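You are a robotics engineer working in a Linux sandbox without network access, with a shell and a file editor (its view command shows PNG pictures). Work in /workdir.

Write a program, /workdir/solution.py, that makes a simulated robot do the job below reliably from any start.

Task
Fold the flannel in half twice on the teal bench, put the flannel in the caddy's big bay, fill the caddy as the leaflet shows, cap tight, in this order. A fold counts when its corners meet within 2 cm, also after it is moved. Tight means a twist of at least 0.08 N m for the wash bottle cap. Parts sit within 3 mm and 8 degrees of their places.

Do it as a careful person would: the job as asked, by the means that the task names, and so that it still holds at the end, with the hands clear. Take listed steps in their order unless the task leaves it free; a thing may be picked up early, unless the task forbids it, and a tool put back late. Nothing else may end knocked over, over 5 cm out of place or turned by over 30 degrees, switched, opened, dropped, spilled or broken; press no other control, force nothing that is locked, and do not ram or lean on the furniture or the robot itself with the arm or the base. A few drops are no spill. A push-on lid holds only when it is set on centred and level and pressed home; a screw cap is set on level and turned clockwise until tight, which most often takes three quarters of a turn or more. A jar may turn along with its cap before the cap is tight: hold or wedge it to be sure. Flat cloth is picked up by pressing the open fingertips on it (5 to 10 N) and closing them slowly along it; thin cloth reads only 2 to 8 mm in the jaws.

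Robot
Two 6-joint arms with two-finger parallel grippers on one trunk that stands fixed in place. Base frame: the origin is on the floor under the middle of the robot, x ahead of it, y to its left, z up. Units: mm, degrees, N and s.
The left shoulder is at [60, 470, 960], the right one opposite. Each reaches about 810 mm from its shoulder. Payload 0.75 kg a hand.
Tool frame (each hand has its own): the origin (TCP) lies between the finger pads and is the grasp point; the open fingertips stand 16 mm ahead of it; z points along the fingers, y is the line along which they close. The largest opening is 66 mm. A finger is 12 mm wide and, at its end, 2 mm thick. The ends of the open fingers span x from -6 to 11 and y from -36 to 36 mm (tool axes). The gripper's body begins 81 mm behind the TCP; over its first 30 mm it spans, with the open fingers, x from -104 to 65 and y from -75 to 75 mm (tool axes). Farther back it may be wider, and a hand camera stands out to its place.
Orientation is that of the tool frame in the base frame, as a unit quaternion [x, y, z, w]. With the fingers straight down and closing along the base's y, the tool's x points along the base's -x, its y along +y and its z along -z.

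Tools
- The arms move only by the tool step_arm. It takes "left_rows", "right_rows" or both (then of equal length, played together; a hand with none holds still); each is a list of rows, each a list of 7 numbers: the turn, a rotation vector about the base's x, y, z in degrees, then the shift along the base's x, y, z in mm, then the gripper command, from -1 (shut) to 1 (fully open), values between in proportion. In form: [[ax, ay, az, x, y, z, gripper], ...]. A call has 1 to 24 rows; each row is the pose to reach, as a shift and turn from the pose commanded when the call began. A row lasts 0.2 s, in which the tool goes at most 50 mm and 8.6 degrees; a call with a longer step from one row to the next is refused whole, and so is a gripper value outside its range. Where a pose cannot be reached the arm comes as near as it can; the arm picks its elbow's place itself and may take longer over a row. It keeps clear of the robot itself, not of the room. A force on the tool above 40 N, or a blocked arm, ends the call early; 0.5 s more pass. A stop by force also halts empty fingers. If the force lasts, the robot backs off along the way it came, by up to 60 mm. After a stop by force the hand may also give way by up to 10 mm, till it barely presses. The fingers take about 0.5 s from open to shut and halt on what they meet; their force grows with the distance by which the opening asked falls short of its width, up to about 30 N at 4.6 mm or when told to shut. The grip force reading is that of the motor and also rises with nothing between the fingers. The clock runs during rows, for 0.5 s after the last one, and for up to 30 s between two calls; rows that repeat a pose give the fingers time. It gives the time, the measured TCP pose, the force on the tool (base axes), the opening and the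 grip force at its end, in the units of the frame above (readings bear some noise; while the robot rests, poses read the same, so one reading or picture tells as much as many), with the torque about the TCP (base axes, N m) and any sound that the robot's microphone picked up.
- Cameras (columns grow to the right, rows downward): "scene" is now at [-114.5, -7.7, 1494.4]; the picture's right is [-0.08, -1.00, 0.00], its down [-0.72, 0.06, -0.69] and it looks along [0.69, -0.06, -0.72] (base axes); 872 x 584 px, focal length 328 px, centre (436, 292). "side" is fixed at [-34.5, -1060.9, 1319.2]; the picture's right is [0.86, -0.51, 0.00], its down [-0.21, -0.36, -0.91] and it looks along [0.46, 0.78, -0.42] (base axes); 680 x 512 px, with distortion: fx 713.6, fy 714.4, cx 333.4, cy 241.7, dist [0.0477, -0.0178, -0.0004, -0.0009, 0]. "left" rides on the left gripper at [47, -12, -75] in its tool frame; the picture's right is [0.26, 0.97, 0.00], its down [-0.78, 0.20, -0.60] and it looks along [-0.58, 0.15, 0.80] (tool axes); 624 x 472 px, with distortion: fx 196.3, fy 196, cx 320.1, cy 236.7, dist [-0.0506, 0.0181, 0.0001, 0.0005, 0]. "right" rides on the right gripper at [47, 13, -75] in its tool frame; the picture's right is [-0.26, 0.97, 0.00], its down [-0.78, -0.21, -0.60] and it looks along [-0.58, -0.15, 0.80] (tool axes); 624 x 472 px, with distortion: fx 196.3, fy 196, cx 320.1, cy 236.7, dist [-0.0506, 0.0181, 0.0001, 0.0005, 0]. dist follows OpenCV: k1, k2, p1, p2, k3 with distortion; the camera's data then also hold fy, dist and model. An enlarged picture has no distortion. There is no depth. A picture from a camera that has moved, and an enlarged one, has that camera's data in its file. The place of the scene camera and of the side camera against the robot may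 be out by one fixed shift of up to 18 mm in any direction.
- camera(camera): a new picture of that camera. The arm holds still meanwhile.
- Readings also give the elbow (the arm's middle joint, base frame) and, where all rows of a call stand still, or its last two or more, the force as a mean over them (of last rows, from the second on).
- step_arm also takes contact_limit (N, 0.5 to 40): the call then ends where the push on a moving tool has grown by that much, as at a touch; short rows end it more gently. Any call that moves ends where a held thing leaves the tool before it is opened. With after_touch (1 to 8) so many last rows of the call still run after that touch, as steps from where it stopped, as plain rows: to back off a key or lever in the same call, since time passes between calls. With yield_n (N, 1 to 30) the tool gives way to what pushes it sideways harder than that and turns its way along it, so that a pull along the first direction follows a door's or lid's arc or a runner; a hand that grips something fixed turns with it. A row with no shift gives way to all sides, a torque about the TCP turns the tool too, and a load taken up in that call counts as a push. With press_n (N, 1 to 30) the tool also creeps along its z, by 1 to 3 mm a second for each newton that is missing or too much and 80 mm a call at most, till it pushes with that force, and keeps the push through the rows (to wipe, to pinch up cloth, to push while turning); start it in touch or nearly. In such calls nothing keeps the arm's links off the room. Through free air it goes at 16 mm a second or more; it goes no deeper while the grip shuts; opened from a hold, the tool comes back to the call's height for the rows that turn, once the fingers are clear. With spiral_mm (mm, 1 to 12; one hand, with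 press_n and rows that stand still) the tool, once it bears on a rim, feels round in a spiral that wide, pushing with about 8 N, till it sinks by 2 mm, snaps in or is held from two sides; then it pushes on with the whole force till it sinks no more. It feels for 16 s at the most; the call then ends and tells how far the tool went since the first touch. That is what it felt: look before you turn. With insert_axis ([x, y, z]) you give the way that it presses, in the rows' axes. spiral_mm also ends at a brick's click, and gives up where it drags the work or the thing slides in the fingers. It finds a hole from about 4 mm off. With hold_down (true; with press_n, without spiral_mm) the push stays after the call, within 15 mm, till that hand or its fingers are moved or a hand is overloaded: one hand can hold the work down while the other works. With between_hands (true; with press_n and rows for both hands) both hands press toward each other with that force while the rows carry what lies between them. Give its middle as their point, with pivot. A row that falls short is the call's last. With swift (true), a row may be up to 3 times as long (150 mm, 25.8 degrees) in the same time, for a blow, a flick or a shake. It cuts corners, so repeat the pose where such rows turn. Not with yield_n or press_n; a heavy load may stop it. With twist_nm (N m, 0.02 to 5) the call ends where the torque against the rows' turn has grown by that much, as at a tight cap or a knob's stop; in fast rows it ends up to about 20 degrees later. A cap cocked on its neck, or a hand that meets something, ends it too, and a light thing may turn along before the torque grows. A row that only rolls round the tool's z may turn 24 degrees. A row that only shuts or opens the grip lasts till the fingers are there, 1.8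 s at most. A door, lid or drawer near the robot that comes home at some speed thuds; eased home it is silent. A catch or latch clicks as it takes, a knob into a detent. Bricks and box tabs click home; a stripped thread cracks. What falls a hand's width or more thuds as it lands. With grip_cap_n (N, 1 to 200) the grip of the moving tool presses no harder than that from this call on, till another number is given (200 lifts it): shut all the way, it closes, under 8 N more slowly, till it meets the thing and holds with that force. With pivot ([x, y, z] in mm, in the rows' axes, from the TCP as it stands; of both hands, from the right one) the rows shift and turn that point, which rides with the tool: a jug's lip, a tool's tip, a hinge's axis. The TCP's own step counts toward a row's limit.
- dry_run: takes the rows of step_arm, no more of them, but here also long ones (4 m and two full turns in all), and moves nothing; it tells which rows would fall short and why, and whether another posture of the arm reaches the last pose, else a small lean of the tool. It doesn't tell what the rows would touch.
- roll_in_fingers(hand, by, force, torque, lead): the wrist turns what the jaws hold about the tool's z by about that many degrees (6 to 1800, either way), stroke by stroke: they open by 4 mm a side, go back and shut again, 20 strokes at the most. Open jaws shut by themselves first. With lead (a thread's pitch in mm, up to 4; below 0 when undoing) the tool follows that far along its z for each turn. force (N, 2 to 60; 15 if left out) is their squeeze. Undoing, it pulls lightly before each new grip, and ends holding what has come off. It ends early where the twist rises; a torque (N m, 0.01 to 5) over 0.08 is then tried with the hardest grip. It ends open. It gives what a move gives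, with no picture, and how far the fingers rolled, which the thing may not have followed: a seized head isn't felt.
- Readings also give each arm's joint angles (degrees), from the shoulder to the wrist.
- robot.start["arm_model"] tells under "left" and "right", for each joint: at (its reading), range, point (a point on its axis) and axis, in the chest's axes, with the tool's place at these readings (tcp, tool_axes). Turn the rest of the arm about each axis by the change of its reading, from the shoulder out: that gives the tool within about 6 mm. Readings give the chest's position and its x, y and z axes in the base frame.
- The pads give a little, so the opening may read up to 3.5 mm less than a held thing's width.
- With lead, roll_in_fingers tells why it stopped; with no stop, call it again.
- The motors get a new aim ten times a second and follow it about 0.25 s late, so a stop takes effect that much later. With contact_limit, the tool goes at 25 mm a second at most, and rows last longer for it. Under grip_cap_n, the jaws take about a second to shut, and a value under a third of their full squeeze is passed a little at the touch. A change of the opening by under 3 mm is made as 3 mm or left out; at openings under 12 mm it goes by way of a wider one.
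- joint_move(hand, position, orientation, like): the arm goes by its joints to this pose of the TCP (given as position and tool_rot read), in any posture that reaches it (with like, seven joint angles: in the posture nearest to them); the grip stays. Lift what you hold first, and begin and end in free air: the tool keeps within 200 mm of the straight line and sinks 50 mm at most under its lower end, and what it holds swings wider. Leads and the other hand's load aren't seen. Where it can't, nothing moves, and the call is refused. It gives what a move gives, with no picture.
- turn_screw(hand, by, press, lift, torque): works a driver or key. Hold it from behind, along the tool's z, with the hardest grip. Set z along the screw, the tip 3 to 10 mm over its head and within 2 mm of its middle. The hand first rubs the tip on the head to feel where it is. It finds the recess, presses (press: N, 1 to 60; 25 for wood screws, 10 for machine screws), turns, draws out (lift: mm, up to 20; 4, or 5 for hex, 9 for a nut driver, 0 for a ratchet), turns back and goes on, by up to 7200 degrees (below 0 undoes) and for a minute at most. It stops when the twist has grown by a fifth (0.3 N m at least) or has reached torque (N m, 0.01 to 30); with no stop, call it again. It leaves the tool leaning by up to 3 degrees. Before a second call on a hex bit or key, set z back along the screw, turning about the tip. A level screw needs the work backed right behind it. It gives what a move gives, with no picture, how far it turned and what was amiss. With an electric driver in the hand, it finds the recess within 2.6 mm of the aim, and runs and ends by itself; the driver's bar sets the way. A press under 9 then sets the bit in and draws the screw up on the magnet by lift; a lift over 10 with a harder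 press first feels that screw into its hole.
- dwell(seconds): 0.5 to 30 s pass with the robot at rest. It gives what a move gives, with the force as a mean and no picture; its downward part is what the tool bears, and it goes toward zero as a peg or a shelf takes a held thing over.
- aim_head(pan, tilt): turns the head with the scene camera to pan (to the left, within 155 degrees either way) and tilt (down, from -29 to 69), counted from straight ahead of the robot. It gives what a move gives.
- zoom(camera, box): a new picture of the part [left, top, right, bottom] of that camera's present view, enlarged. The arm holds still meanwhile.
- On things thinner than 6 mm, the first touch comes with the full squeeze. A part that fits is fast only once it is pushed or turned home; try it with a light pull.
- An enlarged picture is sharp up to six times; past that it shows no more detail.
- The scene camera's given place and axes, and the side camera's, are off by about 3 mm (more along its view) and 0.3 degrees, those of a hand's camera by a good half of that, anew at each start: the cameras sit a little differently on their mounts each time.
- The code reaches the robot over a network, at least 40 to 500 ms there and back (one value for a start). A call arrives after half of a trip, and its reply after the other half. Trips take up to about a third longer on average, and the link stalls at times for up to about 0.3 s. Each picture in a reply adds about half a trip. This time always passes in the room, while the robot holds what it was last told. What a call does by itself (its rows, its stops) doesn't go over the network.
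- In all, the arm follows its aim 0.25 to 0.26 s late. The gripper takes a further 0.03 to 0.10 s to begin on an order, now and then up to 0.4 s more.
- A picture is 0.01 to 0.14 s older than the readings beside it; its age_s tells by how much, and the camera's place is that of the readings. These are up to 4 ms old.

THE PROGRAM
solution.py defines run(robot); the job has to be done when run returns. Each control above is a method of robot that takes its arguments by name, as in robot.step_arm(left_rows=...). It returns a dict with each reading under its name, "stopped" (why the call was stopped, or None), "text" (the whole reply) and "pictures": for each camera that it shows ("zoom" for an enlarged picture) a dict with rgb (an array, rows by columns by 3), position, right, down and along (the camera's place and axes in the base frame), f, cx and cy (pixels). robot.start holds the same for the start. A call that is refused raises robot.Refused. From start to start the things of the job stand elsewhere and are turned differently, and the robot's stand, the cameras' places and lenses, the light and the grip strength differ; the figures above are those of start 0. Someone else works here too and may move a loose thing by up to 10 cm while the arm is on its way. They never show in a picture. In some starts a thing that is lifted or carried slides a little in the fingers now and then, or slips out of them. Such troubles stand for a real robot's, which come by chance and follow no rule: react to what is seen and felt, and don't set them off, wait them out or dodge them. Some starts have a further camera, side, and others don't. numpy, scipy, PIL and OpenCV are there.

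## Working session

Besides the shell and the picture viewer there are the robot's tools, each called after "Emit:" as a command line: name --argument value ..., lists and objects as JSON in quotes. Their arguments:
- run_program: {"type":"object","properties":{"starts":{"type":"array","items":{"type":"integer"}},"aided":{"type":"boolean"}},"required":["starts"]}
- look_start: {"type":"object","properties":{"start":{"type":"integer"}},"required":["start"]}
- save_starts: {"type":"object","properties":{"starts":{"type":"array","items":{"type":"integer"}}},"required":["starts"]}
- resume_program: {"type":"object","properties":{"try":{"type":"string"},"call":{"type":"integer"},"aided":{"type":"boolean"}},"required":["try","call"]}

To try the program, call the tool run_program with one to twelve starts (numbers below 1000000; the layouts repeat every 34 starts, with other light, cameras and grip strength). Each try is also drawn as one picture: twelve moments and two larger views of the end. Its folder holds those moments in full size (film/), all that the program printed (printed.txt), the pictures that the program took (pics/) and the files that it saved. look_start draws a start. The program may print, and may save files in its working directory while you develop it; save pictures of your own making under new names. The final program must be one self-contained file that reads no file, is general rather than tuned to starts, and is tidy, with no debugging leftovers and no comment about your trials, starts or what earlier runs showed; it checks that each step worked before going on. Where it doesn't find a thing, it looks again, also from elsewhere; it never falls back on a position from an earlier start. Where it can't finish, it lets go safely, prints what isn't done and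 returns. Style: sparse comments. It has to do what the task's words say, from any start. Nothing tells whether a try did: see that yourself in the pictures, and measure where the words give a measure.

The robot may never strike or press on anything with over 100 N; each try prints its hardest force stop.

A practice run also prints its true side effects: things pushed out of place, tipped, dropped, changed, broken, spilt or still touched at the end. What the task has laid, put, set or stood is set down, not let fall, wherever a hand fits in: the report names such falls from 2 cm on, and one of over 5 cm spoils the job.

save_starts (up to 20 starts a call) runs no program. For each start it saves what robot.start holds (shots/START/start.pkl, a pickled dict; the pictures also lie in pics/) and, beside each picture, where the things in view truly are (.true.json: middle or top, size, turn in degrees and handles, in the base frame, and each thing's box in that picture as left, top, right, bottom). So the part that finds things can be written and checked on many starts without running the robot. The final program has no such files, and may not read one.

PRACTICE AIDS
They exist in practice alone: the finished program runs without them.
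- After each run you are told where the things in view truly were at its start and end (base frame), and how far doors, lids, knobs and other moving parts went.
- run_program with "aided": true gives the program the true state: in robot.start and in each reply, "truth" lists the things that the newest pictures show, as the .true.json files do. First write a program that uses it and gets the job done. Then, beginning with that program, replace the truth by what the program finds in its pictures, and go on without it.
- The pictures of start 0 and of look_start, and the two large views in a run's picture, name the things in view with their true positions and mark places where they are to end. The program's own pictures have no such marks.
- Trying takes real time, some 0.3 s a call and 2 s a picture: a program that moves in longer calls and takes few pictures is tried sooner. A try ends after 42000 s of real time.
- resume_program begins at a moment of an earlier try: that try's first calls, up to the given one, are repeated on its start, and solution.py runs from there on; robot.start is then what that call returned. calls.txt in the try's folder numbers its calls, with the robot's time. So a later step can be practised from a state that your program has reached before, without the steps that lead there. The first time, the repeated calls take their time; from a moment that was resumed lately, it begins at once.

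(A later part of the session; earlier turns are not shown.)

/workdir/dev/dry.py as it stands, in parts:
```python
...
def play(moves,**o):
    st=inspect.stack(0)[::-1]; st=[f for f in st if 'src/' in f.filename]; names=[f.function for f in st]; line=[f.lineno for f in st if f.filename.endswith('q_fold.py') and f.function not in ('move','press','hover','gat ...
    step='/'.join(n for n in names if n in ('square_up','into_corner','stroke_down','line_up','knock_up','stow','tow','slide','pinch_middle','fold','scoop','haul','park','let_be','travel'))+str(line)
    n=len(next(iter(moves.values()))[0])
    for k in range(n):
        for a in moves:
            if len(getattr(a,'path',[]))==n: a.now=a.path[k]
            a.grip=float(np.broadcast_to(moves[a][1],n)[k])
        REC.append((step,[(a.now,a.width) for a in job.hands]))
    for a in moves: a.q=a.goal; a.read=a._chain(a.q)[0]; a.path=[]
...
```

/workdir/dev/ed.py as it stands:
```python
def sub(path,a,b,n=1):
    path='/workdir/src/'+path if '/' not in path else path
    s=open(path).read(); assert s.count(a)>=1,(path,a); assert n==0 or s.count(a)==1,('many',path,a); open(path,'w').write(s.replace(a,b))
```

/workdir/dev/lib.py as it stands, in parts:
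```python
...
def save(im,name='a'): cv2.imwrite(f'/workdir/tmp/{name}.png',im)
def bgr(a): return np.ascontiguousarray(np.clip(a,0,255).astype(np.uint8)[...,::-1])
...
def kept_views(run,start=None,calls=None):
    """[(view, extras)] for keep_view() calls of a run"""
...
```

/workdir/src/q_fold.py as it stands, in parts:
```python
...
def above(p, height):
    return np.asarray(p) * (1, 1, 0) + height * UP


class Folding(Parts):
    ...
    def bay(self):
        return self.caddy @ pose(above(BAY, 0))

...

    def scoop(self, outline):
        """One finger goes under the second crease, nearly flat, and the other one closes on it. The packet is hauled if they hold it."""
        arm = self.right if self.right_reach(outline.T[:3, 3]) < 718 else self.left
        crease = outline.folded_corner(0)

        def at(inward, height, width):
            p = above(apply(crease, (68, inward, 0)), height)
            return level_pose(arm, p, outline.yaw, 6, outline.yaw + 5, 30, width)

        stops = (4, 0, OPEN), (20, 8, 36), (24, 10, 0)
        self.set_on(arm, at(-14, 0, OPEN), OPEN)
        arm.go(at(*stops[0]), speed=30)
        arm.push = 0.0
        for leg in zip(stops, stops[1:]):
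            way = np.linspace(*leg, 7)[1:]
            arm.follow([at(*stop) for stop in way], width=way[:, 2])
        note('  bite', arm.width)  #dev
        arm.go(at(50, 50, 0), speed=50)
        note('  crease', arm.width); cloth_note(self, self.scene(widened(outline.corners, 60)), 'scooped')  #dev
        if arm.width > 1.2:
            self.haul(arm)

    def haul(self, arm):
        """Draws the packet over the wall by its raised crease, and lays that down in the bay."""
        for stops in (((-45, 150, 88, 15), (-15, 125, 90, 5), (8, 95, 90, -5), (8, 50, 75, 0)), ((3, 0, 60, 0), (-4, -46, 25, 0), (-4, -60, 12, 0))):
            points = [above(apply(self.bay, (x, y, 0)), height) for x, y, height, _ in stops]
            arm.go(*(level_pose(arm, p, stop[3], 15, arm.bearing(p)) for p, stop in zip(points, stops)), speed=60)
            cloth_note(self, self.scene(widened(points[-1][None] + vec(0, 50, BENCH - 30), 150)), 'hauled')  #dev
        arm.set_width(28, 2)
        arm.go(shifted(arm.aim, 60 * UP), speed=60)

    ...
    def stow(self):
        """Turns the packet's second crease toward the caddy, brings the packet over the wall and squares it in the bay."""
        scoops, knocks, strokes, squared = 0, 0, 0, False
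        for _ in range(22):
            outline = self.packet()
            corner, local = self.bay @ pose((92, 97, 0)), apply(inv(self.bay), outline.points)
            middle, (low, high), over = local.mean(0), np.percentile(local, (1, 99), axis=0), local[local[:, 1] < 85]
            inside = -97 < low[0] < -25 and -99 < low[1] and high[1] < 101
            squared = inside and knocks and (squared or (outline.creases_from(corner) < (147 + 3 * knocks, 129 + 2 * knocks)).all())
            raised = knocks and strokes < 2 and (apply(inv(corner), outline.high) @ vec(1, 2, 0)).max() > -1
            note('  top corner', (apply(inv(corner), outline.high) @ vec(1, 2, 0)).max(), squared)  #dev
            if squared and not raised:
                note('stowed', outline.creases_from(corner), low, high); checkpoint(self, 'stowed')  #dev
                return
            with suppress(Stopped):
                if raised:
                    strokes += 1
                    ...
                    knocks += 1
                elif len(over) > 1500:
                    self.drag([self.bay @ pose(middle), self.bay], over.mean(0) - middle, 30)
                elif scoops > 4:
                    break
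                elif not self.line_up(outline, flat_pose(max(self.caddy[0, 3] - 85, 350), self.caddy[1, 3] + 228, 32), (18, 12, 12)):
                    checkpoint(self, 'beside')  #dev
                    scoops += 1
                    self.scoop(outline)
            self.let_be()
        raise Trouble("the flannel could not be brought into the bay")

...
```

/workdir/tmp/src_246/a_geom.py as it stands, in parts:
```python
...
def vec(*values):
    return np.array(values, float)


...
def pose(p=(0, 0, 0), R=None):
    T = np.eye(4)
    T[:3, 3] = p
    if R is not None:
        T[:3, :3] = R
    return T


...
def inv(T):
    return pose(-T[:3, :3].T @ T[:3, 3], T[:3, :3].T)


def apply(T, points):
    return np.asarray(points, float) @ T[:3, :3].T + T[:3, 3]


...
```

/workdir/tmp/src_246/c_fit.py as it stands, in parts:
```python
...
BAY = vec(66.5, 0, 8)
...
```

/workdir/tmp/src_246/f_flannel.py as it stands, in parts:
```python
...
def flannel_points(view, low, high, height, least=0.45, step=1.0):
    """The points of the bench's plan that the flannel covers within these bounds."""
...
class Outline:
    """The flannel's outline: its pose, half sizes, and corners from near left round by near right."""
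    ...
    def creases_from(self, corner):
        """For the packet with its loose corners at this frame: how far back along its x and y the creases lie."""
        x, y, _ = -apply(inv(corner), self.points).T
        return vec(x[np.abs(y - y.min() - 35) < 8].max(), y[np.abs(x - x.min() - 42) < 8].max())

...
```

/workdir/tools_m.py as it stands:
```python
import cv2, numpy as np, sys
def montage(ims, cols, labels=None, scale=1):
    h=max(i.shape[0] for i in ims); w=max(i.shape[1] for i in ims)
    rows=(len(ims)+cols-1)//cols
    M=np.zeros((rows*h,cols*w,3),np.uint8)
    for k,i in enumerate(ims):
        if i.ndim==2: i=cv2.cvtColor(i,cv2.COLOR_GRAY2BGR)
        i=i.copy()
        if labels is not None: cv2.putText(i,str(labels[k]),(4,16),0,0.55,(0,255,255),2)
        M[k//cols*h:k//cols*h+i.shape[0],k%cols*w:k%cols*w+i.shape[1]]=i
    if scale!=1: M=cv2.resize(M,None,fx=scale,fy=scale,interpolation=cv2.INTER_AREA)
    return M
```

```bash
cd /workdir; grep -E 'TRUE (flannel|packet)|knock|ridge|top corner|TROUBLE|squared|line ' runs/275_*/notes.txt | cut -c1-170
```

```text
[44 294s] outline [[269.0, 173.0], [280.0, 33.0], [566.0, 42.0], [564.0, 187.0]] [297.53 149.81] 2.38
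[44 294s]    TRUE flannel [[571, 188, 2], [280, 183, 2], [272, 176, 1], [571, 177, 1]] top 17.00 AB 11 DC 11 max 299
[48 307s]   line left 5.75
[49 307s]   line right -4.00
[58 320s]   ridge left 2.80
[58 320s]   ridge right 3.00
[69 350s] outline [[346.0, 204.0], [348.0, 61.0], [504.0, 61.0], [511.0, 198.0]] [174. 148.] -1.05
[69 350s]    TRUE flannel [[371, 185, 1], [358, 209, 2], [350, 207, 1], [364, 188, 1]] top 25.00 AB 8 DC 8 max 30
[70 350s]    TRUE packet [[371, 185, 1], [358, 209, 2], [350, 207, 1], [364, 188, 1]] top 25.00 AB 8 DC 8 max 30
[91 398s]    TRUE packet [[364, 90, 1], [348, 76, 3], [348, 70, 1], [366, 84, 2]] top 28.00 AB 6 DC 6 max 26
[92 398s]   knock 145.88 -12.61 -177.09
[112 449s]    TRUE packet [[392, 36, 1], [384, 34, 5], [384, 34, 2], [399, 34, 1]] top 30.00 AB 7 DC 3 max 16
[113 449s] squared 125.15
[113 449s] CHECKPOINT squared
[114 449s]    TRUE packet [[392, 36, 1], [384, 34, 5], [384, 34, 2], [399, 34, 1]] top 30.00 AB 7 DC 3 max 16
[115 449s]   top corner 137.84 False
[136 498s]    TRUE packet [[324, 187, 1], [312, 193, 2], [304, 181, 1], [324, 177, 1]] top 28.00 AB 10 DC 14 max 21
[137 498s]   top corner 204.59 False
[157 545s]    TRUE packet [[424, 237, 1], [427, 251, 3], [414, 256, 1], [415, 234, 1]] top 24.00 AB 9 DC 14 max 22
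[158 545s]   top corner 192.89 False
[176 578s]    TRUE packet [[417, 248, 1], [420, 262, 3], [407, 268, 1], [408, 246, 1]] top 25.00 AB 9 DC 14 max 22
[177 578s]   top corner 208.55 False
[194 615s]    TRUE packet [[415, 252, 1], [419, 266, 3], [406, 272, 1], [406, 250, 1]] top 25.00 AB 9 DC 14 max 22
[195 615s]   top corner 214.07 False
[215 660s]    TRUE packet [[430, 239, 1], [433, 254, 3], [422, 260, 1], [421, 238, 1]] top 23.00 AB 9 DC 13 max 22
[216 660s]   top corner 203.40 False
[231 690s]    TRUE packet [[423, 251, 1], [426, 266, 3], [414, 272, 1], [414, 249, 1]] top 24.00 AB 9 DC 14 max 23
[232 690s]   top corner 219.09 False
[251 734s]    TRUE packet [[434, 239, 1], [437, 254, 3], [426, 260, 1], [424, 238, 1]] top 23.00 AB 10 DC 13 max 22
[252 734s]   top corner 207.36 False
[268 765s]    TRUE packet [[428, 253, 1], [431, 268, 3], [420, 274, 1], [418, 252, 1]] top 24.00 AB 10 DC 13 max 22
[269 765s]   top corner 227.90 False
[288 808s]    TRUE packet [[433, 241, 1], [436, 256, 3], [425, 262, 1], [423, 240, 1]] top 23.00 AB 10 DC 13 max 22
[289 808s]   top corner 210.24 False
[308 848s]    TRUE packet [[610, 14, 9], [620, 4, 11], [605, 34, 31], [595, 21, 9]] top 55.00 AB 17 DC 39 max 39
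[309 848s]   top corner -24.07 False
[320 869s]    TRUE packet [[609, -2, 9], [620, -12, 9], [602, 24, 9], [594, 5, 10]] top 45.00 AB 17 DC 40 max 40
[321 869s]   top corner -68.15 0
[321 869s]   knock 173.02 -175.79 -176.21 short 137.98
[333 898s]    TRUE packet [[643, 25, 9], [652, 39, 30], [635, 26, 9], [630, 25, 9]] top 52.00 AB 13 DC 30 max 33
[334 898s]   top corner 33.72 False
[345 923s]    TRUE packet [[641, 26, 9], [647, 27, 28], [632, 26, 12], [627, 25, 10]] top 51.00 AB 14 DC 22 max 27
[346 923s]   top corner -0.62 False
[357 947s]    TRUE packet [[643, 27, 9], [647, 28, 27], [633, 26, 12], [629, 26, 11]] top 50.00 AB 14 DC 21 max 24
[358 947s]   top corner -2.10 False
[370 971s]    TRUE packet [[615, -7, 9], [623, -8, 24], [605, -8, 12], [600, -8, 11]] top 38.00 AB 15 DC 22 max 26
[371 971s]   top corner -101.81 False
[371 971s]   knock 148.13 -190.07 -155.53 short 141.05
[382 998s]    TRUE packet [[644, 28, 9], [645, 28, 13], [627, 27, 10], [623, 28, 9]] top 50.00 AB 21 DC 18 max 22
[383 998s]   top corner -9.51 False
[394 1021s]    TRUE packet [[619, 11, 9], [624, 12, 18], [603, 12, 11], [599, 13, 10]] top 39.00 AB 20 DC 22 max 26
[395 1021s]   top corner -64.44 False
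[395 1021s]   knock 147.95 -178.46 -154.12 short 143.17
[406 1048s]    TRUE packet [[645, 28, 9], [645, 28, 20], [630, 27, 10], [626, 28, 9]] top 49.00 AB 19 DC 18 max 22
[407 1048s]   top corner -9.55 False
[419 1072s]    TRUE packet [[614, 7, 9], [619, 8, 12], [596, 7, 11], [592, 8, 10]] top 38.00 AB 22 DC 23 max 27
[420 1072s]   top corner -84.96 False
[420 1072s]   knock 146 -172.50 -163.11 short 135.92
[432 1100s]    TRUE packet [[645, 28, 9], [644, 27, 11], [632, 27, 11], [628, 28, 9]] top 48.00 AB 17 DC 12 max 17
[433 1100s]   top corner -9.54 False
[445 1124s]    TRUE packet [[619, 6, 9], [621, 8, 10], [601, 6, 11], [599, 8, 10]] top 37.00 AB 20 DC 20 max 22
[446 1124s]   top corner -85.95 False
[446 1124s]   knock 148.09 -172.16 -160.25 short 126.70
[454 1144s] TROUBLE Traceback (most recent call last):
  File "solution.py", line 2204, in attempt
  File "solution.py", line 2183, in stow
[457 1150s]    TRUE packet [[645, 25, 9], [644, 28, 9], [629, 27, 10], [627, 28, 9]] top 46.00 AB 18 DC 15 max 18
[458 1150s]   top corner -14.46 False
[468 1172s]    TRUE packet [[625, 6, 9], [629, 9, 10], [606, 8, 11], [605, 10, 9]] top 36.00 AB 20 DC 23 max 24
[469 1172s]   top corner -77.16 0
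[469 1172s]   knock 148.74 -166.20 -160.00 short 137.56
[480 1198s]    TRUE packet [[644, 28, 9], [645, 28, 10], [642, 28, 20], [640, 28, 19]] top 48.00 AB 11 DC 10 max 11
[481 1198s]   top corner 10.99 False
[492 1224s]    TRUE packet [[642, 21, 11], [644, 16, 9], [643, 17, 14], [642, 20, 12]] top 45.00 AB 1 DC 5 max 6
[493 1224s]   top corner -10.90 False
[493 1224s]   knock 146.75 -133.15 -136.35 short 133.31
[505 1254s]    TRUE packet [[626, 28, 9], [637, 24, 10], [630, 28, 16], [629, 28, 11]] top 50.00 AB 4 DC 10 max 12
[506 1254s]   top corner 1.35 False
[517 1279s]    TRUE packet [[625, 28, 11], [645, 23, 9], [628, 27, 14], [628, 28, 12]] top 48.00 AB 3 DC 18 max 21
[518 1279s]   top corner -25.21 False
[530 1302s]    TRUE packet [[607, 3, 11], [630, -3, 9], [613, -1, 14], [612, 1, 11]] top 39.00 AB 5 DC 18 max 24
[531 1302s]   top corner -94.83 False
[531 1302s]   knock 151.49 -171.51 -154.59 short 136.34
[543 1329s]    TRUE packet [[627, 27, 9], [634, 28, 9], [631, 28, 12], [633, 27, 10]] top 49.00 AB 6 DC 4 max 7
[544 1329s]   top corner 5.99 False
[554 1351s]    TRUE packet [[602, 4, 11], [625, 1, 9], [608, 2, 15], [607, 4, 12]] top 38.00 AB 5 DC 18 max 23
[555 1351s]   top corner -92.68 False
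[555 1351s]   knock 150.68 -168.48 -161.40 short 140.00
[566 1378s]    TRUE packet [[637, 26, 9], [644, 28, 10], [641, 28, 11], [642, 28, 10]] top 47.00 AB 5 DC 3 max 7
[567 1378s]   top corner -2.87 False
[578 1400s]    TRUE packet [[608, -3, 11], [626, -3, 9], [615, -3, 14], [614, -2, 12]] top 39.00 AB 6 DC 12 max 18
[579 1400s]   top corner -96.66 False
[579 1400s]   knock 146 -176.05 -150.78 short 142.61
[592 1430s]    TRUE packet [[628, 27, 9], [635, 28, 9], [632, 28, 12], [633, 28, 9]] top 48.00 AB 5 DC 4 max 7
[593 1430s]   top corner 1.08 False
[604 1452s]    TRUE packet [[602, 1, 11], [621, 1, 9], [608, 0, 15], [607, 2, 12]] top 39.00 AB 5 DC 14 max 19
[605 1452s]   top corner -95.69 False
[605 1452s]   knock 146 -175.59 -154.02 short 141.45
[617 1481s]    TRUE packet [[629, 28, 9], [636, 28, 9], [633, 28, 13], [634, 28, 10]] top 47.00 AB 5 DC 5 max 7
[618 1481s]   top corner 6.14 False
[630 1504s]    TRUE packet [[603, 4, 10], [621, 4, 9], [609, 3, 15], [608, 5, 12]] top 39.00 AB 5 DC 13 max 18
[631 1504s]   top corner -88.94 False
[631 1504s]   knock 146 -170.48 -154.01 short 141.22
[642 1531s]    TRUE packet [[623, 28, 9], [632, 28, 11], [628, 28, 14], [628, 28, 10]] top 45.00 AB 5 DC 5 max 9
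[643 1531s]   top corner 3.22 False
[656 1555s]    TRUE packet [[598, 9, 10], [616, 10, 9], [603, 9, 15], [602, 9, 11]] top 39.00 AB 4 DC 14 max 18
[657 1555s]   top corner -83.98 False
[657 1555s]   knock 146 -164.07 -161.72 short 133.13
[669 1584s]    TRUE packet [[630, 27, 9], [634, 29, 11], [632, 28, 13], [633, 28, 9]] top 47.00 AB 3 DC 3 max 5
[670 1584s]   top corner 9.00 False
[681 1607s]    TRUE packet [[605, 7, 10], [621, 9, 9], [607, 9, 14], [607, 9, 11]] top 39.00 AB 3 DC 15 max 16
[682 1607s]   top corner -80.99 False
[682 1607s]   knock 146 -164.89 -157.11 short 132.29
[693 1634s]    TRUE packet [[627, 27, 9], [633, 28, 12], [628, 28, 12], [630, 28, 9]] top 46.00 AB 3 DC 5 max 7
[694 1634s]   top corner 3.23 False
[705 1657s]    TRUE packet [[603, 4, 10], [619, 8, 9], [605, 6, 15], [605, 6, 10]] top 39.00 AB 3 DC 15 max 17
[706 1657s]   top corner -88.93 False
[706 1657s]   knock 146 -164.68 -161.30 short 135.87
[718 1686s]    TRUE packet [[634, 27, 9], [635, 28, 14], [633, 28, 14], [636, 28, 9]] top 46.00 AB 2 DC 2 max 6
[719 1686s]   top corner 10.07 False
[728 1704s] TROUBLE Traceback (most recent call last):
  File "solution.py", line 2204, in attempt
  File "solution.py", line 2183, in stow
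[731 1709s]    TRUE packet [[610, 8, 9], [623, 11, 9], [610, 10, 14], [612, 11, 9]] top 39.00 AB 4 DC 14 max 14
[732 1709s]   top corner -76.17 0
[732 1709s]   knock 146 -154.56 -158.67 short 129.07
[745 1739s]    TRUE packet [[634, 27, 9], [638, 27, 14], [632, 28, 17], [636, 29, 9]] top 49.00 AB 3 DC 7 max 9
[746 1739s]   top corner -0.71 False
[757 1764s]    TRUE packet [[635, 25, 9], [641, 17, 13], [633, 23, 13], [637, 27, 10]] top 47.00 AB 3 DC 10 max 11
[758 1764s]   top corner -23.25 False
[769 1787s]    TRUE packet [[611, -4, 9], [617, -8, 12], [609, -6, 13], [613, -2, 10]] top 39.00 AB 3 DC 8 max 8
[770 1787s]   top corner -101.68 False
[770 1787s]   knock 148.08 -167.73 -159.44 short 111.46
[783 1820s]    TRUE packet [[630, 29, 9], [635, 28, 14], [630, 28, 13], [635, 28, 10]] top 49.00 AB 5 DC 5 max 7
[784 1820s]   top corner -0.73 False
[795 1845s]    TRUE packet [[631, 24, 9], [639, 17, 12], [630, 21, 13], [635, 23, 10]] top 47.00 AB 4 DC 10 max 11
[796 1845s]   top corner -28.99 False
[808 1868s]    TRUE packet [[607, -1, 9], [616, -7, 13], [607, -4, 15], [611, -2, 9]] top 40.00 AB 4 DC 10 max 12
[809 1868s]   top corner -104.66 False
[809 1868s]   knock 146 -169.40 -157.48 short 110.41
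[820 1898s]    TRUE packet [[624, 28, 9], [633, 28, 14], [626, 28, 13], [632, 28, 9]] top 49.00 AB 8 DC 7 max 10
[821 1898s]   top corner -3.73 False
[832 1921s]    TRUE packet [[604, 9, 11], [614, 7, 16], [607, 6, 17], [611, 8, 11]] top 40.00 AB 7 DC 7 max 11
[833 1921s]   top corner -79.16 False
[833 1921s]   knock 146 -168.40 -150.36 short 116.44
[845 1953s]    TRUE packet [[632, 29, 9], [638, 29, 13], [636, 27, 12], [641, 28, 9]] top 47.00 AB 9 DC 3 max 9
[846 1953s]   top corner -0.86 False
[858 1977s]    TRUE packet [[608, -1, 9], [615, 0, 14], [612, -3, 15], [616, -2, 9]] top 40.00 AB 8 DC 4 max 9
[859 1977s]   top corner -90.03 False
[859 1977s]   knock 146 -162.28 -159.42 short 107.14
[870 2007s]    TRUE packet [[637, 23, 9], [644, 27, 16], [640, 26, 12], [644, 21, 9]] top 45.00 AB 7 DC 6 max 11
[871 2007s]   top corner -2.98 False
[884 2031s]    TRUE packet [[613, -4, 9], [623, -1, 15], [618, -3, 12], [622, -5, 9]] top 39.00 AB 9 DC 6 max 12
[885 2031s]   top corner -88.04 False
[885 2031s]   knock 146 -160.41 -158.10 short 140.35
[898 2061s]    TRUE packet [[630, 29, 9], [635, 29, 15], [634, 29, 12], [639, 29, 10]] top 45.00 AB 9 DC 3 max 9
[899 2061s]   top corner 1.11 False
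[911 2085s]    TRUE packet [[605, 4, 9], [610, 7, 16], [608, 2, 13], [612, 3, 9]] top 39.00 AB 7 DC 6 max 9
[912 2085s]   top corner -84.04 False
[912 2085s]   knock 146 -158.73 -159.16 short 139.66
[924 2113s]    TRUE packet [[628, 30, 9], [634, 30, 13], [633, 28, 13], [637, 29, 9]] top 45.00 AB 9 DC 2 max 9
[925 2113s]   top corner -2.76 False
[936 2135s]    TRUE packet [[603, 1, 10], [611, 5, 15], [606, -1, 16], [610, 1, 10]] top 40.00 AB 7 DC 8 max 10
[937 2135s]   top corner -92.87 False
[937 2135s]   knock 146 -162.36 -161.58 short 140.80
[951 2166s]    TRUE packet [[633, 30, 9], [636, 30, 15], [634, 28, 14], [639, 29, 10]] top 47.00 AB 6 DC 3 max 7
[952 2166s]   top corner -0.80 False
[963 2189s]    TRUE packet [[607, 0, 9], [613, 5, 15], [609, -2, 16], [613, 0, 10]] top 40.00 AB 6 DC 8 max 10
[964 2189s]   top corner -90.91 False
[964 2189s]   knock 146 -162.32 -159.64 short 139.06
[976 2217s]    TRUE packet [[631, 30, 9], [635, 30, 14], [633, 28, 15], [637, 30, 10]] top 47.00 AB 6 DC 3 max 7
[977 2217s]   top corner -1.72 False
[989 2240s]    TRUE packet [[609, 1, 9], [615, 6, 15], [610, -1, 16], [614, 1, 10]] top 40.00 AB 5 DC 9 max 10
[990 2240s]   top corner -87.00 False
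[990 2240s]   knock 146 -152.43 -163.92 short 118.04
[1001 2271s]    TRUE packet [[639, 29, 9], [641, 30, 18], [641, 29, 13], [645, 28, 10]] top 46.00 AB 6 DC 5 max 9
[1002 2271s]   top corner 3.02 False
[1012 2290s] TROUBLE Traceback (most recent call last):
  File "solution.py", line 2204, in attempt
  File "solution.py", line 2183, in stow
```

```bash
cd /workdir; grep -E '\] packet|bite|crease' runs/275_*/notes.txt | cut -c1-150 | sed -n '5,34p'; cd dev; cat > /tmp/v.py <<'E'
from lib import *
vs=[(v,k) for v,k in kept_views(275,calls=range(69,385)) if k['what'] in('flannel','packet','scooped','hauled')]
pick=[(v,k) for v,k in vs if int(k['file'][-7:-4]) in (69,114,157,194,288,308,320,333,357) or k['what'] in('scooped','hauled')]
save(montage([cv2.resize(bgr(v.rgb),(480,322),interpolation=cv2.INTER_AREA) for v,k in pick],4,[k['file'][-7:-4]+k['what'] for v,k in pick],1.0))
E
python3 - < /tmp/v.py
```

```text
[112 449s] packet [[-28.0, 113.0], [-57.0, 250.0], [-190.0, 233.0], [-175.0, 104.0]] [160.83 150.33] -172.69 45.00
[113 449s] creases [288.81  -7.07]
[114 449s] packet [[-28.0, 113.0], [-56.0, 250.0], [-190.0, 233.0], [-175.0, 104.0]] [160.68 150.71] -172.81 45.00
[115 449s] creases [288.83  -7.07]
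[136 498s] packet [[-194.0, 123.0], [-70.0, 184.0], [-104.0, 308.0], [-253.0, 247.0]] [147.41 162.32] 112.42 45.00
[137 498s] creases [323.73 -65.1 ]
[157 545s] packet [[-250.0, 242.0], [-165.0, 134.0], [-45.0, 203.0], [-146.0, 320.0]] [148.6 156.6] 36.56 45.00
[158 545s] creases [295.75 -81.08]
[168 565s]   bite 0.00
[169 567s]   crease 0.00
[176 578s] packet [[-257.0, 253.0], [-175.0, 149.0], [-52.0, 214.0], [-153.0, 332.0]] [150.28 155.65] 36.07 45.00
[177 578s] creases [301.76 -94.09]
[186 600s]   bite 0.00
[187 605s]   crease 0.00
[194 615s] packet [[-260.0, 259.0], [-180.0, 154.0], [-56.0, 217.0], [-155.0, 336.0]] [146.01 158.37] 35.15 45.00
[195 615s] creases [ 305.91 -100.01]
[215 660s] packet [[-251.0, 256.0], [-176.0, 138.0], [-51.0, 197.0], [-139.0, 324.0]] [146.91 158.06] 31.03 45.00
[216 660s] creases [301.86 -84.04]
[223 677s]   bite 0.00
[224 678s]   crease 0.00
[231 690s] packet [[-256.0, 264.0], [-181.0, 153.0], [-54.0, 210.0], [-146.0, 335.0]] [147.26 158.12] 31.95 45.00
[232 690s] creases [304.87 -96.06]
[251 734s] packet [[-249.0, 258.0], [-176.0, 138.0], [-50.0, 194.0], [-135.0, 324.0]] [146.74 157.92] 29.74 45.00
[252 734s] creases [301.83 -82.05]
[260 752s]   bite 0.00
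[261 753s]   crease 0.00
[268 765s] packet [[-255.0, 274.0], [-185.0, 153.0], [-59.0, 208.0], [-141.0, 338.0]] [146.77 154.94] 28.90 45.00
[269 765s] creases [309.86 -96.05]
[288 808s] packet [[-250.0, 260.0], [-182.0, 144.0], [-52.0, 195.0], [-136.0, 326.0]] [146.64 157.1 ] 28.72 45.00
[289 808s] creases [303.88 -82.05]
```

View /workdir/tmp/a.png

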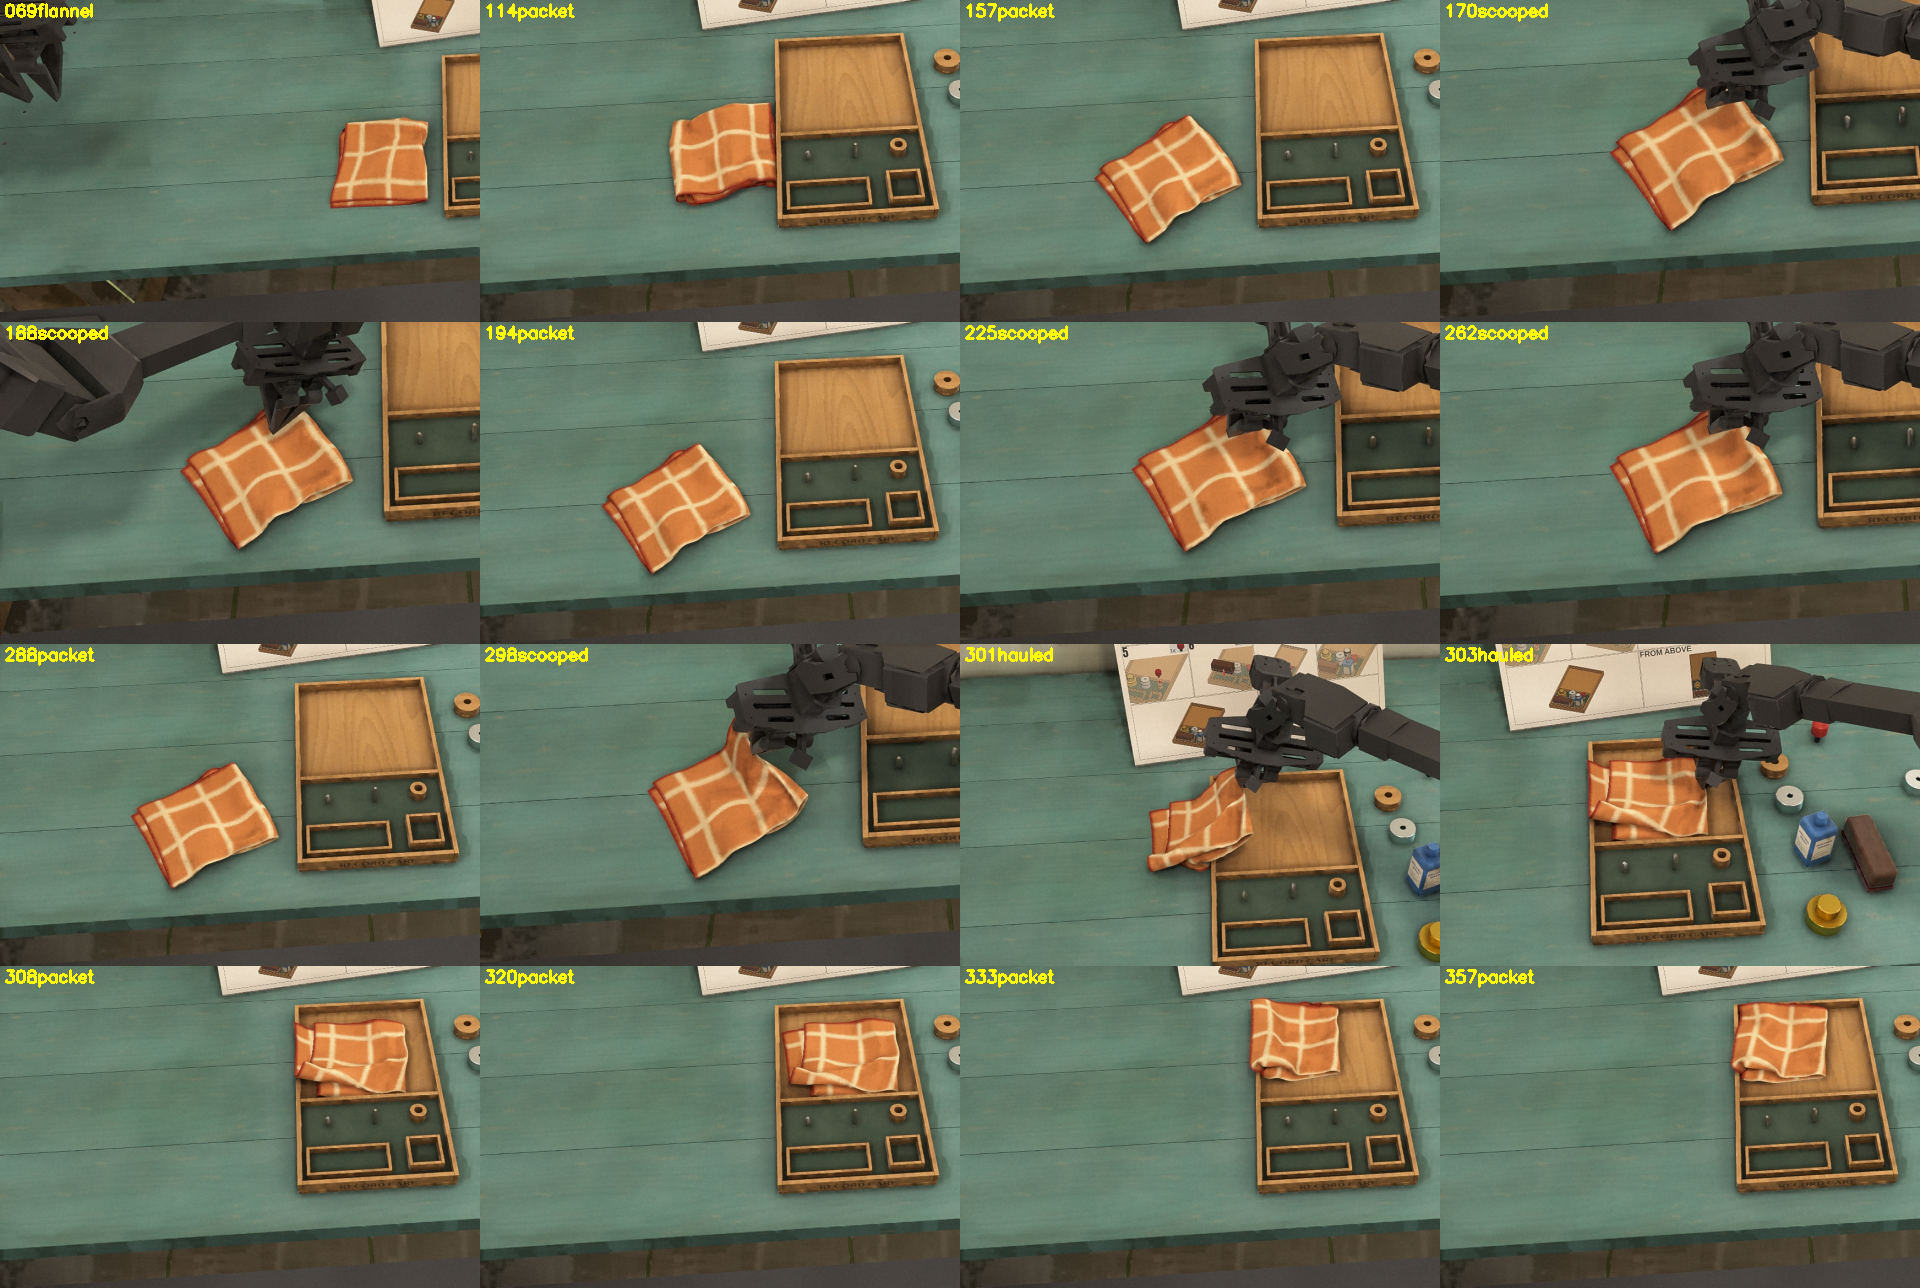

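```bash
cd /workdir/dev; cat > /tmp/v.py <<'E'
from lib import *
st=pickle.load(open('/workdir/runs/275_start1083/ck_inside.pkl','rb')); C=st['job']['caddy']; bay=C@pose(above(BAY,0))
for v,k in kept_views(275,calls=[308,333,345,357,382,406,432,457,480,505,517,543,566,592]):
    P=flannel_points(v,bay[:3,3]+vec(-300,-115,0),bay[:3,3]+vec(135,450,0),12,0.65); o=Outline(P); L=apply(inv(bay),P)
    print(k['file'][-7:-4],np.percentile(L,(1,99),axis=0)[:,:2].round().tolist(),o.creases_from(bay@pose((92,97,0))))
E
python3 - < /tmp/v.py; cd ..; for f in runs/1[7-9]*/notes.txt runs/2*/notes.txt; do n=$(grep -h '  crease ' $f | awk '{printf "%s ", $4}'); [ -n "$n" ] && echo -n "$(basename $(dirname $f) | sed s/start//): $n| "; done
```

```text
170_15: 0.00 1.80 | 171_15: 0.00 2.10 3.10 3.10 | 172_15: 0.00 2.80 | 173_15: 2.90 | 174_2: 3.30 | 175_6: 3.20 | 176_1: 0.00 3.00 | 176_10: 3.60 | 176_11: 3.00 | 176_12: 2.70 | 176_13: 3.10 | 176_17: 3.00 | 176_19: 3.10 | 176_21: 3.10 | 176_25: 2.50 | 176_3: 7.20 | 176_4: 3.40 | 176_8: 0.00 2.90 | 185_1025: 2.90 | 185_1035: 3.40 | 185_1038: 2.80 | 185_1042: 8.60 | 193_1025: 0.00 | 194_1025: 0.00 | 195_1025: 2.00 | 196_1025: 0.00 | 197_1025: 0.00 | 198_1025: 0.00 | 199_1025: 7.90 | 207_1042: 3.40 | 210_1042: 3.40 | 212_2040: 3.30 | 212_2041: 3.60 | 212_2042: 3.00 | 212_2043: 5.90 | 212_2045: 2.90 | 212_2047: 2.60 | 212_2048: 2.80 | 212_2054: 3.80 | 212_2057: 3.10 | 212_2060: 3.10 | 212_2065: 3.80 | 212_2067: 3.30 | 214_2054: 2.00 | 217_2054: 3.60 | 218_2054: 1.80 | 219_1025: 8.50 | 220_2054: 1.80 | 221_2054: 2.10 | 223_2054: 1.80 | 224_1025: 0.00 | 225_1025: 8.10 | 226_2054: 2.70 | 227_2054: 7.80 | 228_2045: 3.20 | 229_1042: 3.60 | 251_1084: 4.00 | 271_1042: 1.40 | 275_1083: 0.00 0.00 0.00 0.00 1.80 | Traceback (most recent call last):
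  File "<stdin>", line 4, in <module>
  File "/workdir/src/f_flannel.py", line 28, in __init__
    self.points, self.half = points, np.ptp(local, axis=0) / 2
                                     ~~~~~~^^^^^^^^^^^^^^^
    return _methods._ptp(a, axis=axis, out=out, **kwargs)
           ~~~~~~~~~~~~~^^^^^^^^^^^^^^^^^^^^^^^^^^^^^^^^^
    umr_maximum(a, axis, None, out, keepdims),
    ~~~~~~~~~~~^^^^^^^^^^^^^^^^^^^^^^^^^^^^^^
ValueError: zero-size array to reduction operation maximum which has no identity
```

```bash
cd /workdir/dev; sed -i 's/^    P=flannel_points/    v.hidden[:]=False; P=flannel_points/' /tmp/v.py; python3 - < /tmp/v.py; for r in 193 194 195 196 197 198 199 219 224 225; do echo "$r: $(grep -A3 '^def experiment' ../runs/${r}_*/solution.py | tail -3 | tr '\n' ' ' | cut -c1-260)"; done; grep -n "stops = (" ../runs/{212_start2040,224_*,225_*}/solution.py
```

```text
308 [[-81.0, -58.0], [66.0, 103.0]] [175.97 157.01]
333 [[-44.0, -20.0], [116.0, 109.0]] [135.96 123.04]
345 [[-49.0, -28.0], [110.0, 105.0]] [140.96 129.04]
357 [[-48.0, -34.0], [109.0, 105.0]] [139.96 135.04]
382 [[-51.0, -14.0], [115.0, 108.0]] [144.96 113.04]
406 [[-48.0, -20.0], [120.0, 105.0]] [141.96 121.05]
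432 [[-44.0, -20.0], [117.0, 109.0]] [137.96 121.05]
457 [[-48.0, -29.0], [104.0, 105.0]] [141.97 124.03]
480 [[-23.0, -24.0], [116.0, 109.0]] [115.96 130.04]
505 [[-48.0, -21.0], [103.0, 110.0]] [136.96 121.03]
517 [[-53.0, -36.0], [95.0, 106.0]] [139.96 136.03]
543 [[-44.0, -23.0], [102.0, 110.0]] [135.96 124.03]
566 [[-39.0, -32.0], [105.0, 108.0]] [127.96 131.03]
592 [[-44.0, -27.0], [102.0, 109.0]] [134.96 126.03]
193:     revive(job)     outline = job.packet(); corners(job, 'start')     arm = job.left if job.right_reach(outline.T[:3, 3]) > 718 else job.right 
194:     revive(job)     outline = job.packet(); corners(job, 'start')     arm = job.left if job.right_reach(outline.T[:3, 3]) > 718 else job.right 
195:     revive(job)     outline = job.packet(); corners(job, 'start')     arm = job.left if job.right_reach(outline.T[:3, 3]) > 718 else job.right 
196:     revive(job)     outline = job.packet(); corners(job, 'start')     arm = job.left if job.right_reach(outline.T[:3, 3]) > 718 else job.right 
197:     revive(job)     outline = job.packet(); corners(job, 'start')     arm = job.left if job.right_reach(outline.T[:3, 3]) > 718 else job.right 
198:     revive(job)     outline = job.packet(); corners(job, 'start')     arm = job.left if job.right_reach(outline.T[:3, 3]) > 718 else job.right 
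199:     revive(job)     outline = job.packet(); corners(job, 'start')     arm = job.left if job.right_reach(outline.T[:3, 3]) > 718 else job.right 
219:     revive(job); outline = job.packet(); peek(job, 'start'); corner = job.bay @ pose((92, 97, 0))     nip2(job, outline)     job.let_be(); outline = job.packet(); peek(job, 'end'); note(outline.creases_from(corner)) 
224:     revive(job); outline = job.packet(); peek(job, 'start'); corner = job.bay @ pose((92, 97, 0))     scoop3(job, outline)     job.let_be(); outline = job.packet(); peek(job, 'end'); note(outline.creases_from(corner)) 
225:     revive(job); outline = job.packet(); peek(job, 'start'); corner = job.bay @ pose((92, 97, 0))     scoop4(job, outline)     job.let_be(); outline = job.packet(); peek(job, 'end'); note(outline.creases_from(corner)) 
../runs/212_start2040/solution.py:2121:        stops = ((172, free, 0), (132, free, -2), (146, free, -1), (146, 111, 2), (146, 132, 0), (128, 132, -2), (137, SQUARED, 1))
../runs/224_start1025/solution.py:2121:        stops = ((172, free, 0), (132, free, -2), (146, free, -1), (146, 111, 2), (146, 132, 0), (128, 132, -2), (137, SQUARED, 1))
../runs/225_start1025/solution.py:2121:        stops = ((172, free, 0), (132, free, -2), (146, free, -1), (146, 111, 2), (146, 132, 0), (128, 132, -2), (137, SQUARED, 1))
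```

```bash
cd /workdir/dev; cat > /tmp/e.py <<'E'
from ed import sub
sub('q_fold.py','and high[1] < 101\n','and high[1] < 101 + 2 * knocks\n')
sub('q_fold.py','''    def scoop(self, outline):
        """One finger goes under the second crease, nearly flat, and the other one closes on it. The packet is hauled if they hold it."""''',
'''    def scoop(self, outline, aside):
        """One finger goes under the second crease, nearly flat and so far from its middle, and the other one closes on it.
        The packet is hauled if they hold it."""''')
sub('q_fold.py','(68, inward, 0)','(68 + aside, inward, 0)')
sub('q_fold.py','            self.haul(arm)\n','            self.haul(arm, aside / 2)\n')
sub('q_fold.py','def haul(self, arm):','def haul(self, arm, aside):')
sub('q_fold.py','apply(self.bay, (x, y, 0)), height) for x, y, height, _ in stops]','apply(self.bay, (x + aside, y, 0)), height) for x, y, height, _ in stops]')
sub('q_fold.py','''                    self.scoop(outline)''','''                    self.scoop(outline, 9 * (scoops // 2) * (-1) ** scoops)''')
E
python3 - < /tmp/e.py; cd ..; grep -n "scoop\|haul" dev/dry.py; ./build.py final; cp solution.py tmp/final_276.py; rm -rf tmp/src_276; cp -r src tmp/src_276; python3 -c "
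import ast,sys
ast.parse(open('solution.py').read())"; python3 -m pyflakes solution.py 2>&1 | head; sed -n '/    def stow/,/def let_be/p' solution.py
```

```text
14:    step='/'.join(n for n in names if n in ('square_up','into_corner','stroke_down','line_up','knock_up','stow','tow','slide','pinch_middle','fold','scoop','haul','park','let_be','travel'))+str(line)
43:    def haul(s,a): Job.haul(s,a); s.state=rect(s.bay@pose((5,-10,0)),78,78)
2177 lines
python3.13: No module named pyflakes
    def stow(self):
        """Turns the packet's second crease toward the caddy, brings the packet over the wall and squares it in the bay."""
        scoops, knocks, strokes, squared = 0, 0, 0, False
        for _ in range(22):
            outline = self.packet()
            corner, local = self.bay @ pose((92, 97, 0)), apply(inv(self.bay), outline.points)
            middle, (low, high), over = local.mean(0), np.percentile(local, (1, 99), axis=0), local[local[:, 1] < 85]
            inside = -97 < low[0] < -25 and -99 < low[1] and high[1] < 101 + 2 * knocks
            squared = inside and knocks and (squared or (outline.creases_from(corner) < (147 + 3 * knocks, 129 + 2 * knocks)).all())
            raised = knocks and strokes < 2 and (apply(inv(corner), outline.high) @ vec(1, 2, 0)).max() > -1
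            if squared and not raised:
                return
            with suppress(Stopped):
                if raised:
                    strokes += 1
                    self.stroke_down(corner, 17 - 3 * strokes)
                elif inside:
                    self.into_corner(outline, corner, 42 + 16 * (knocks % 2))
                    knocks += 1
                elif len(over) > 1500:
                    self.drag([self.bay @ pose(middle), self.bay], over.mean(0) - middle, 30)
                elif scoops > 4:
                    break
                elif not self.line_up(outline, flat_pose(max(self.caddy[0, 3] - 85, 350), self.caddy[1, 3] + 228, 32), (18, 12, 12)):
                    scoops += 1
                    self.scoop(outline, 9 * (scoops // 2) * (-1) ** scoops)
            self.let_be()
        raise Trouble("the flannel could not be brought into the bay")

    def let_be(self):
```

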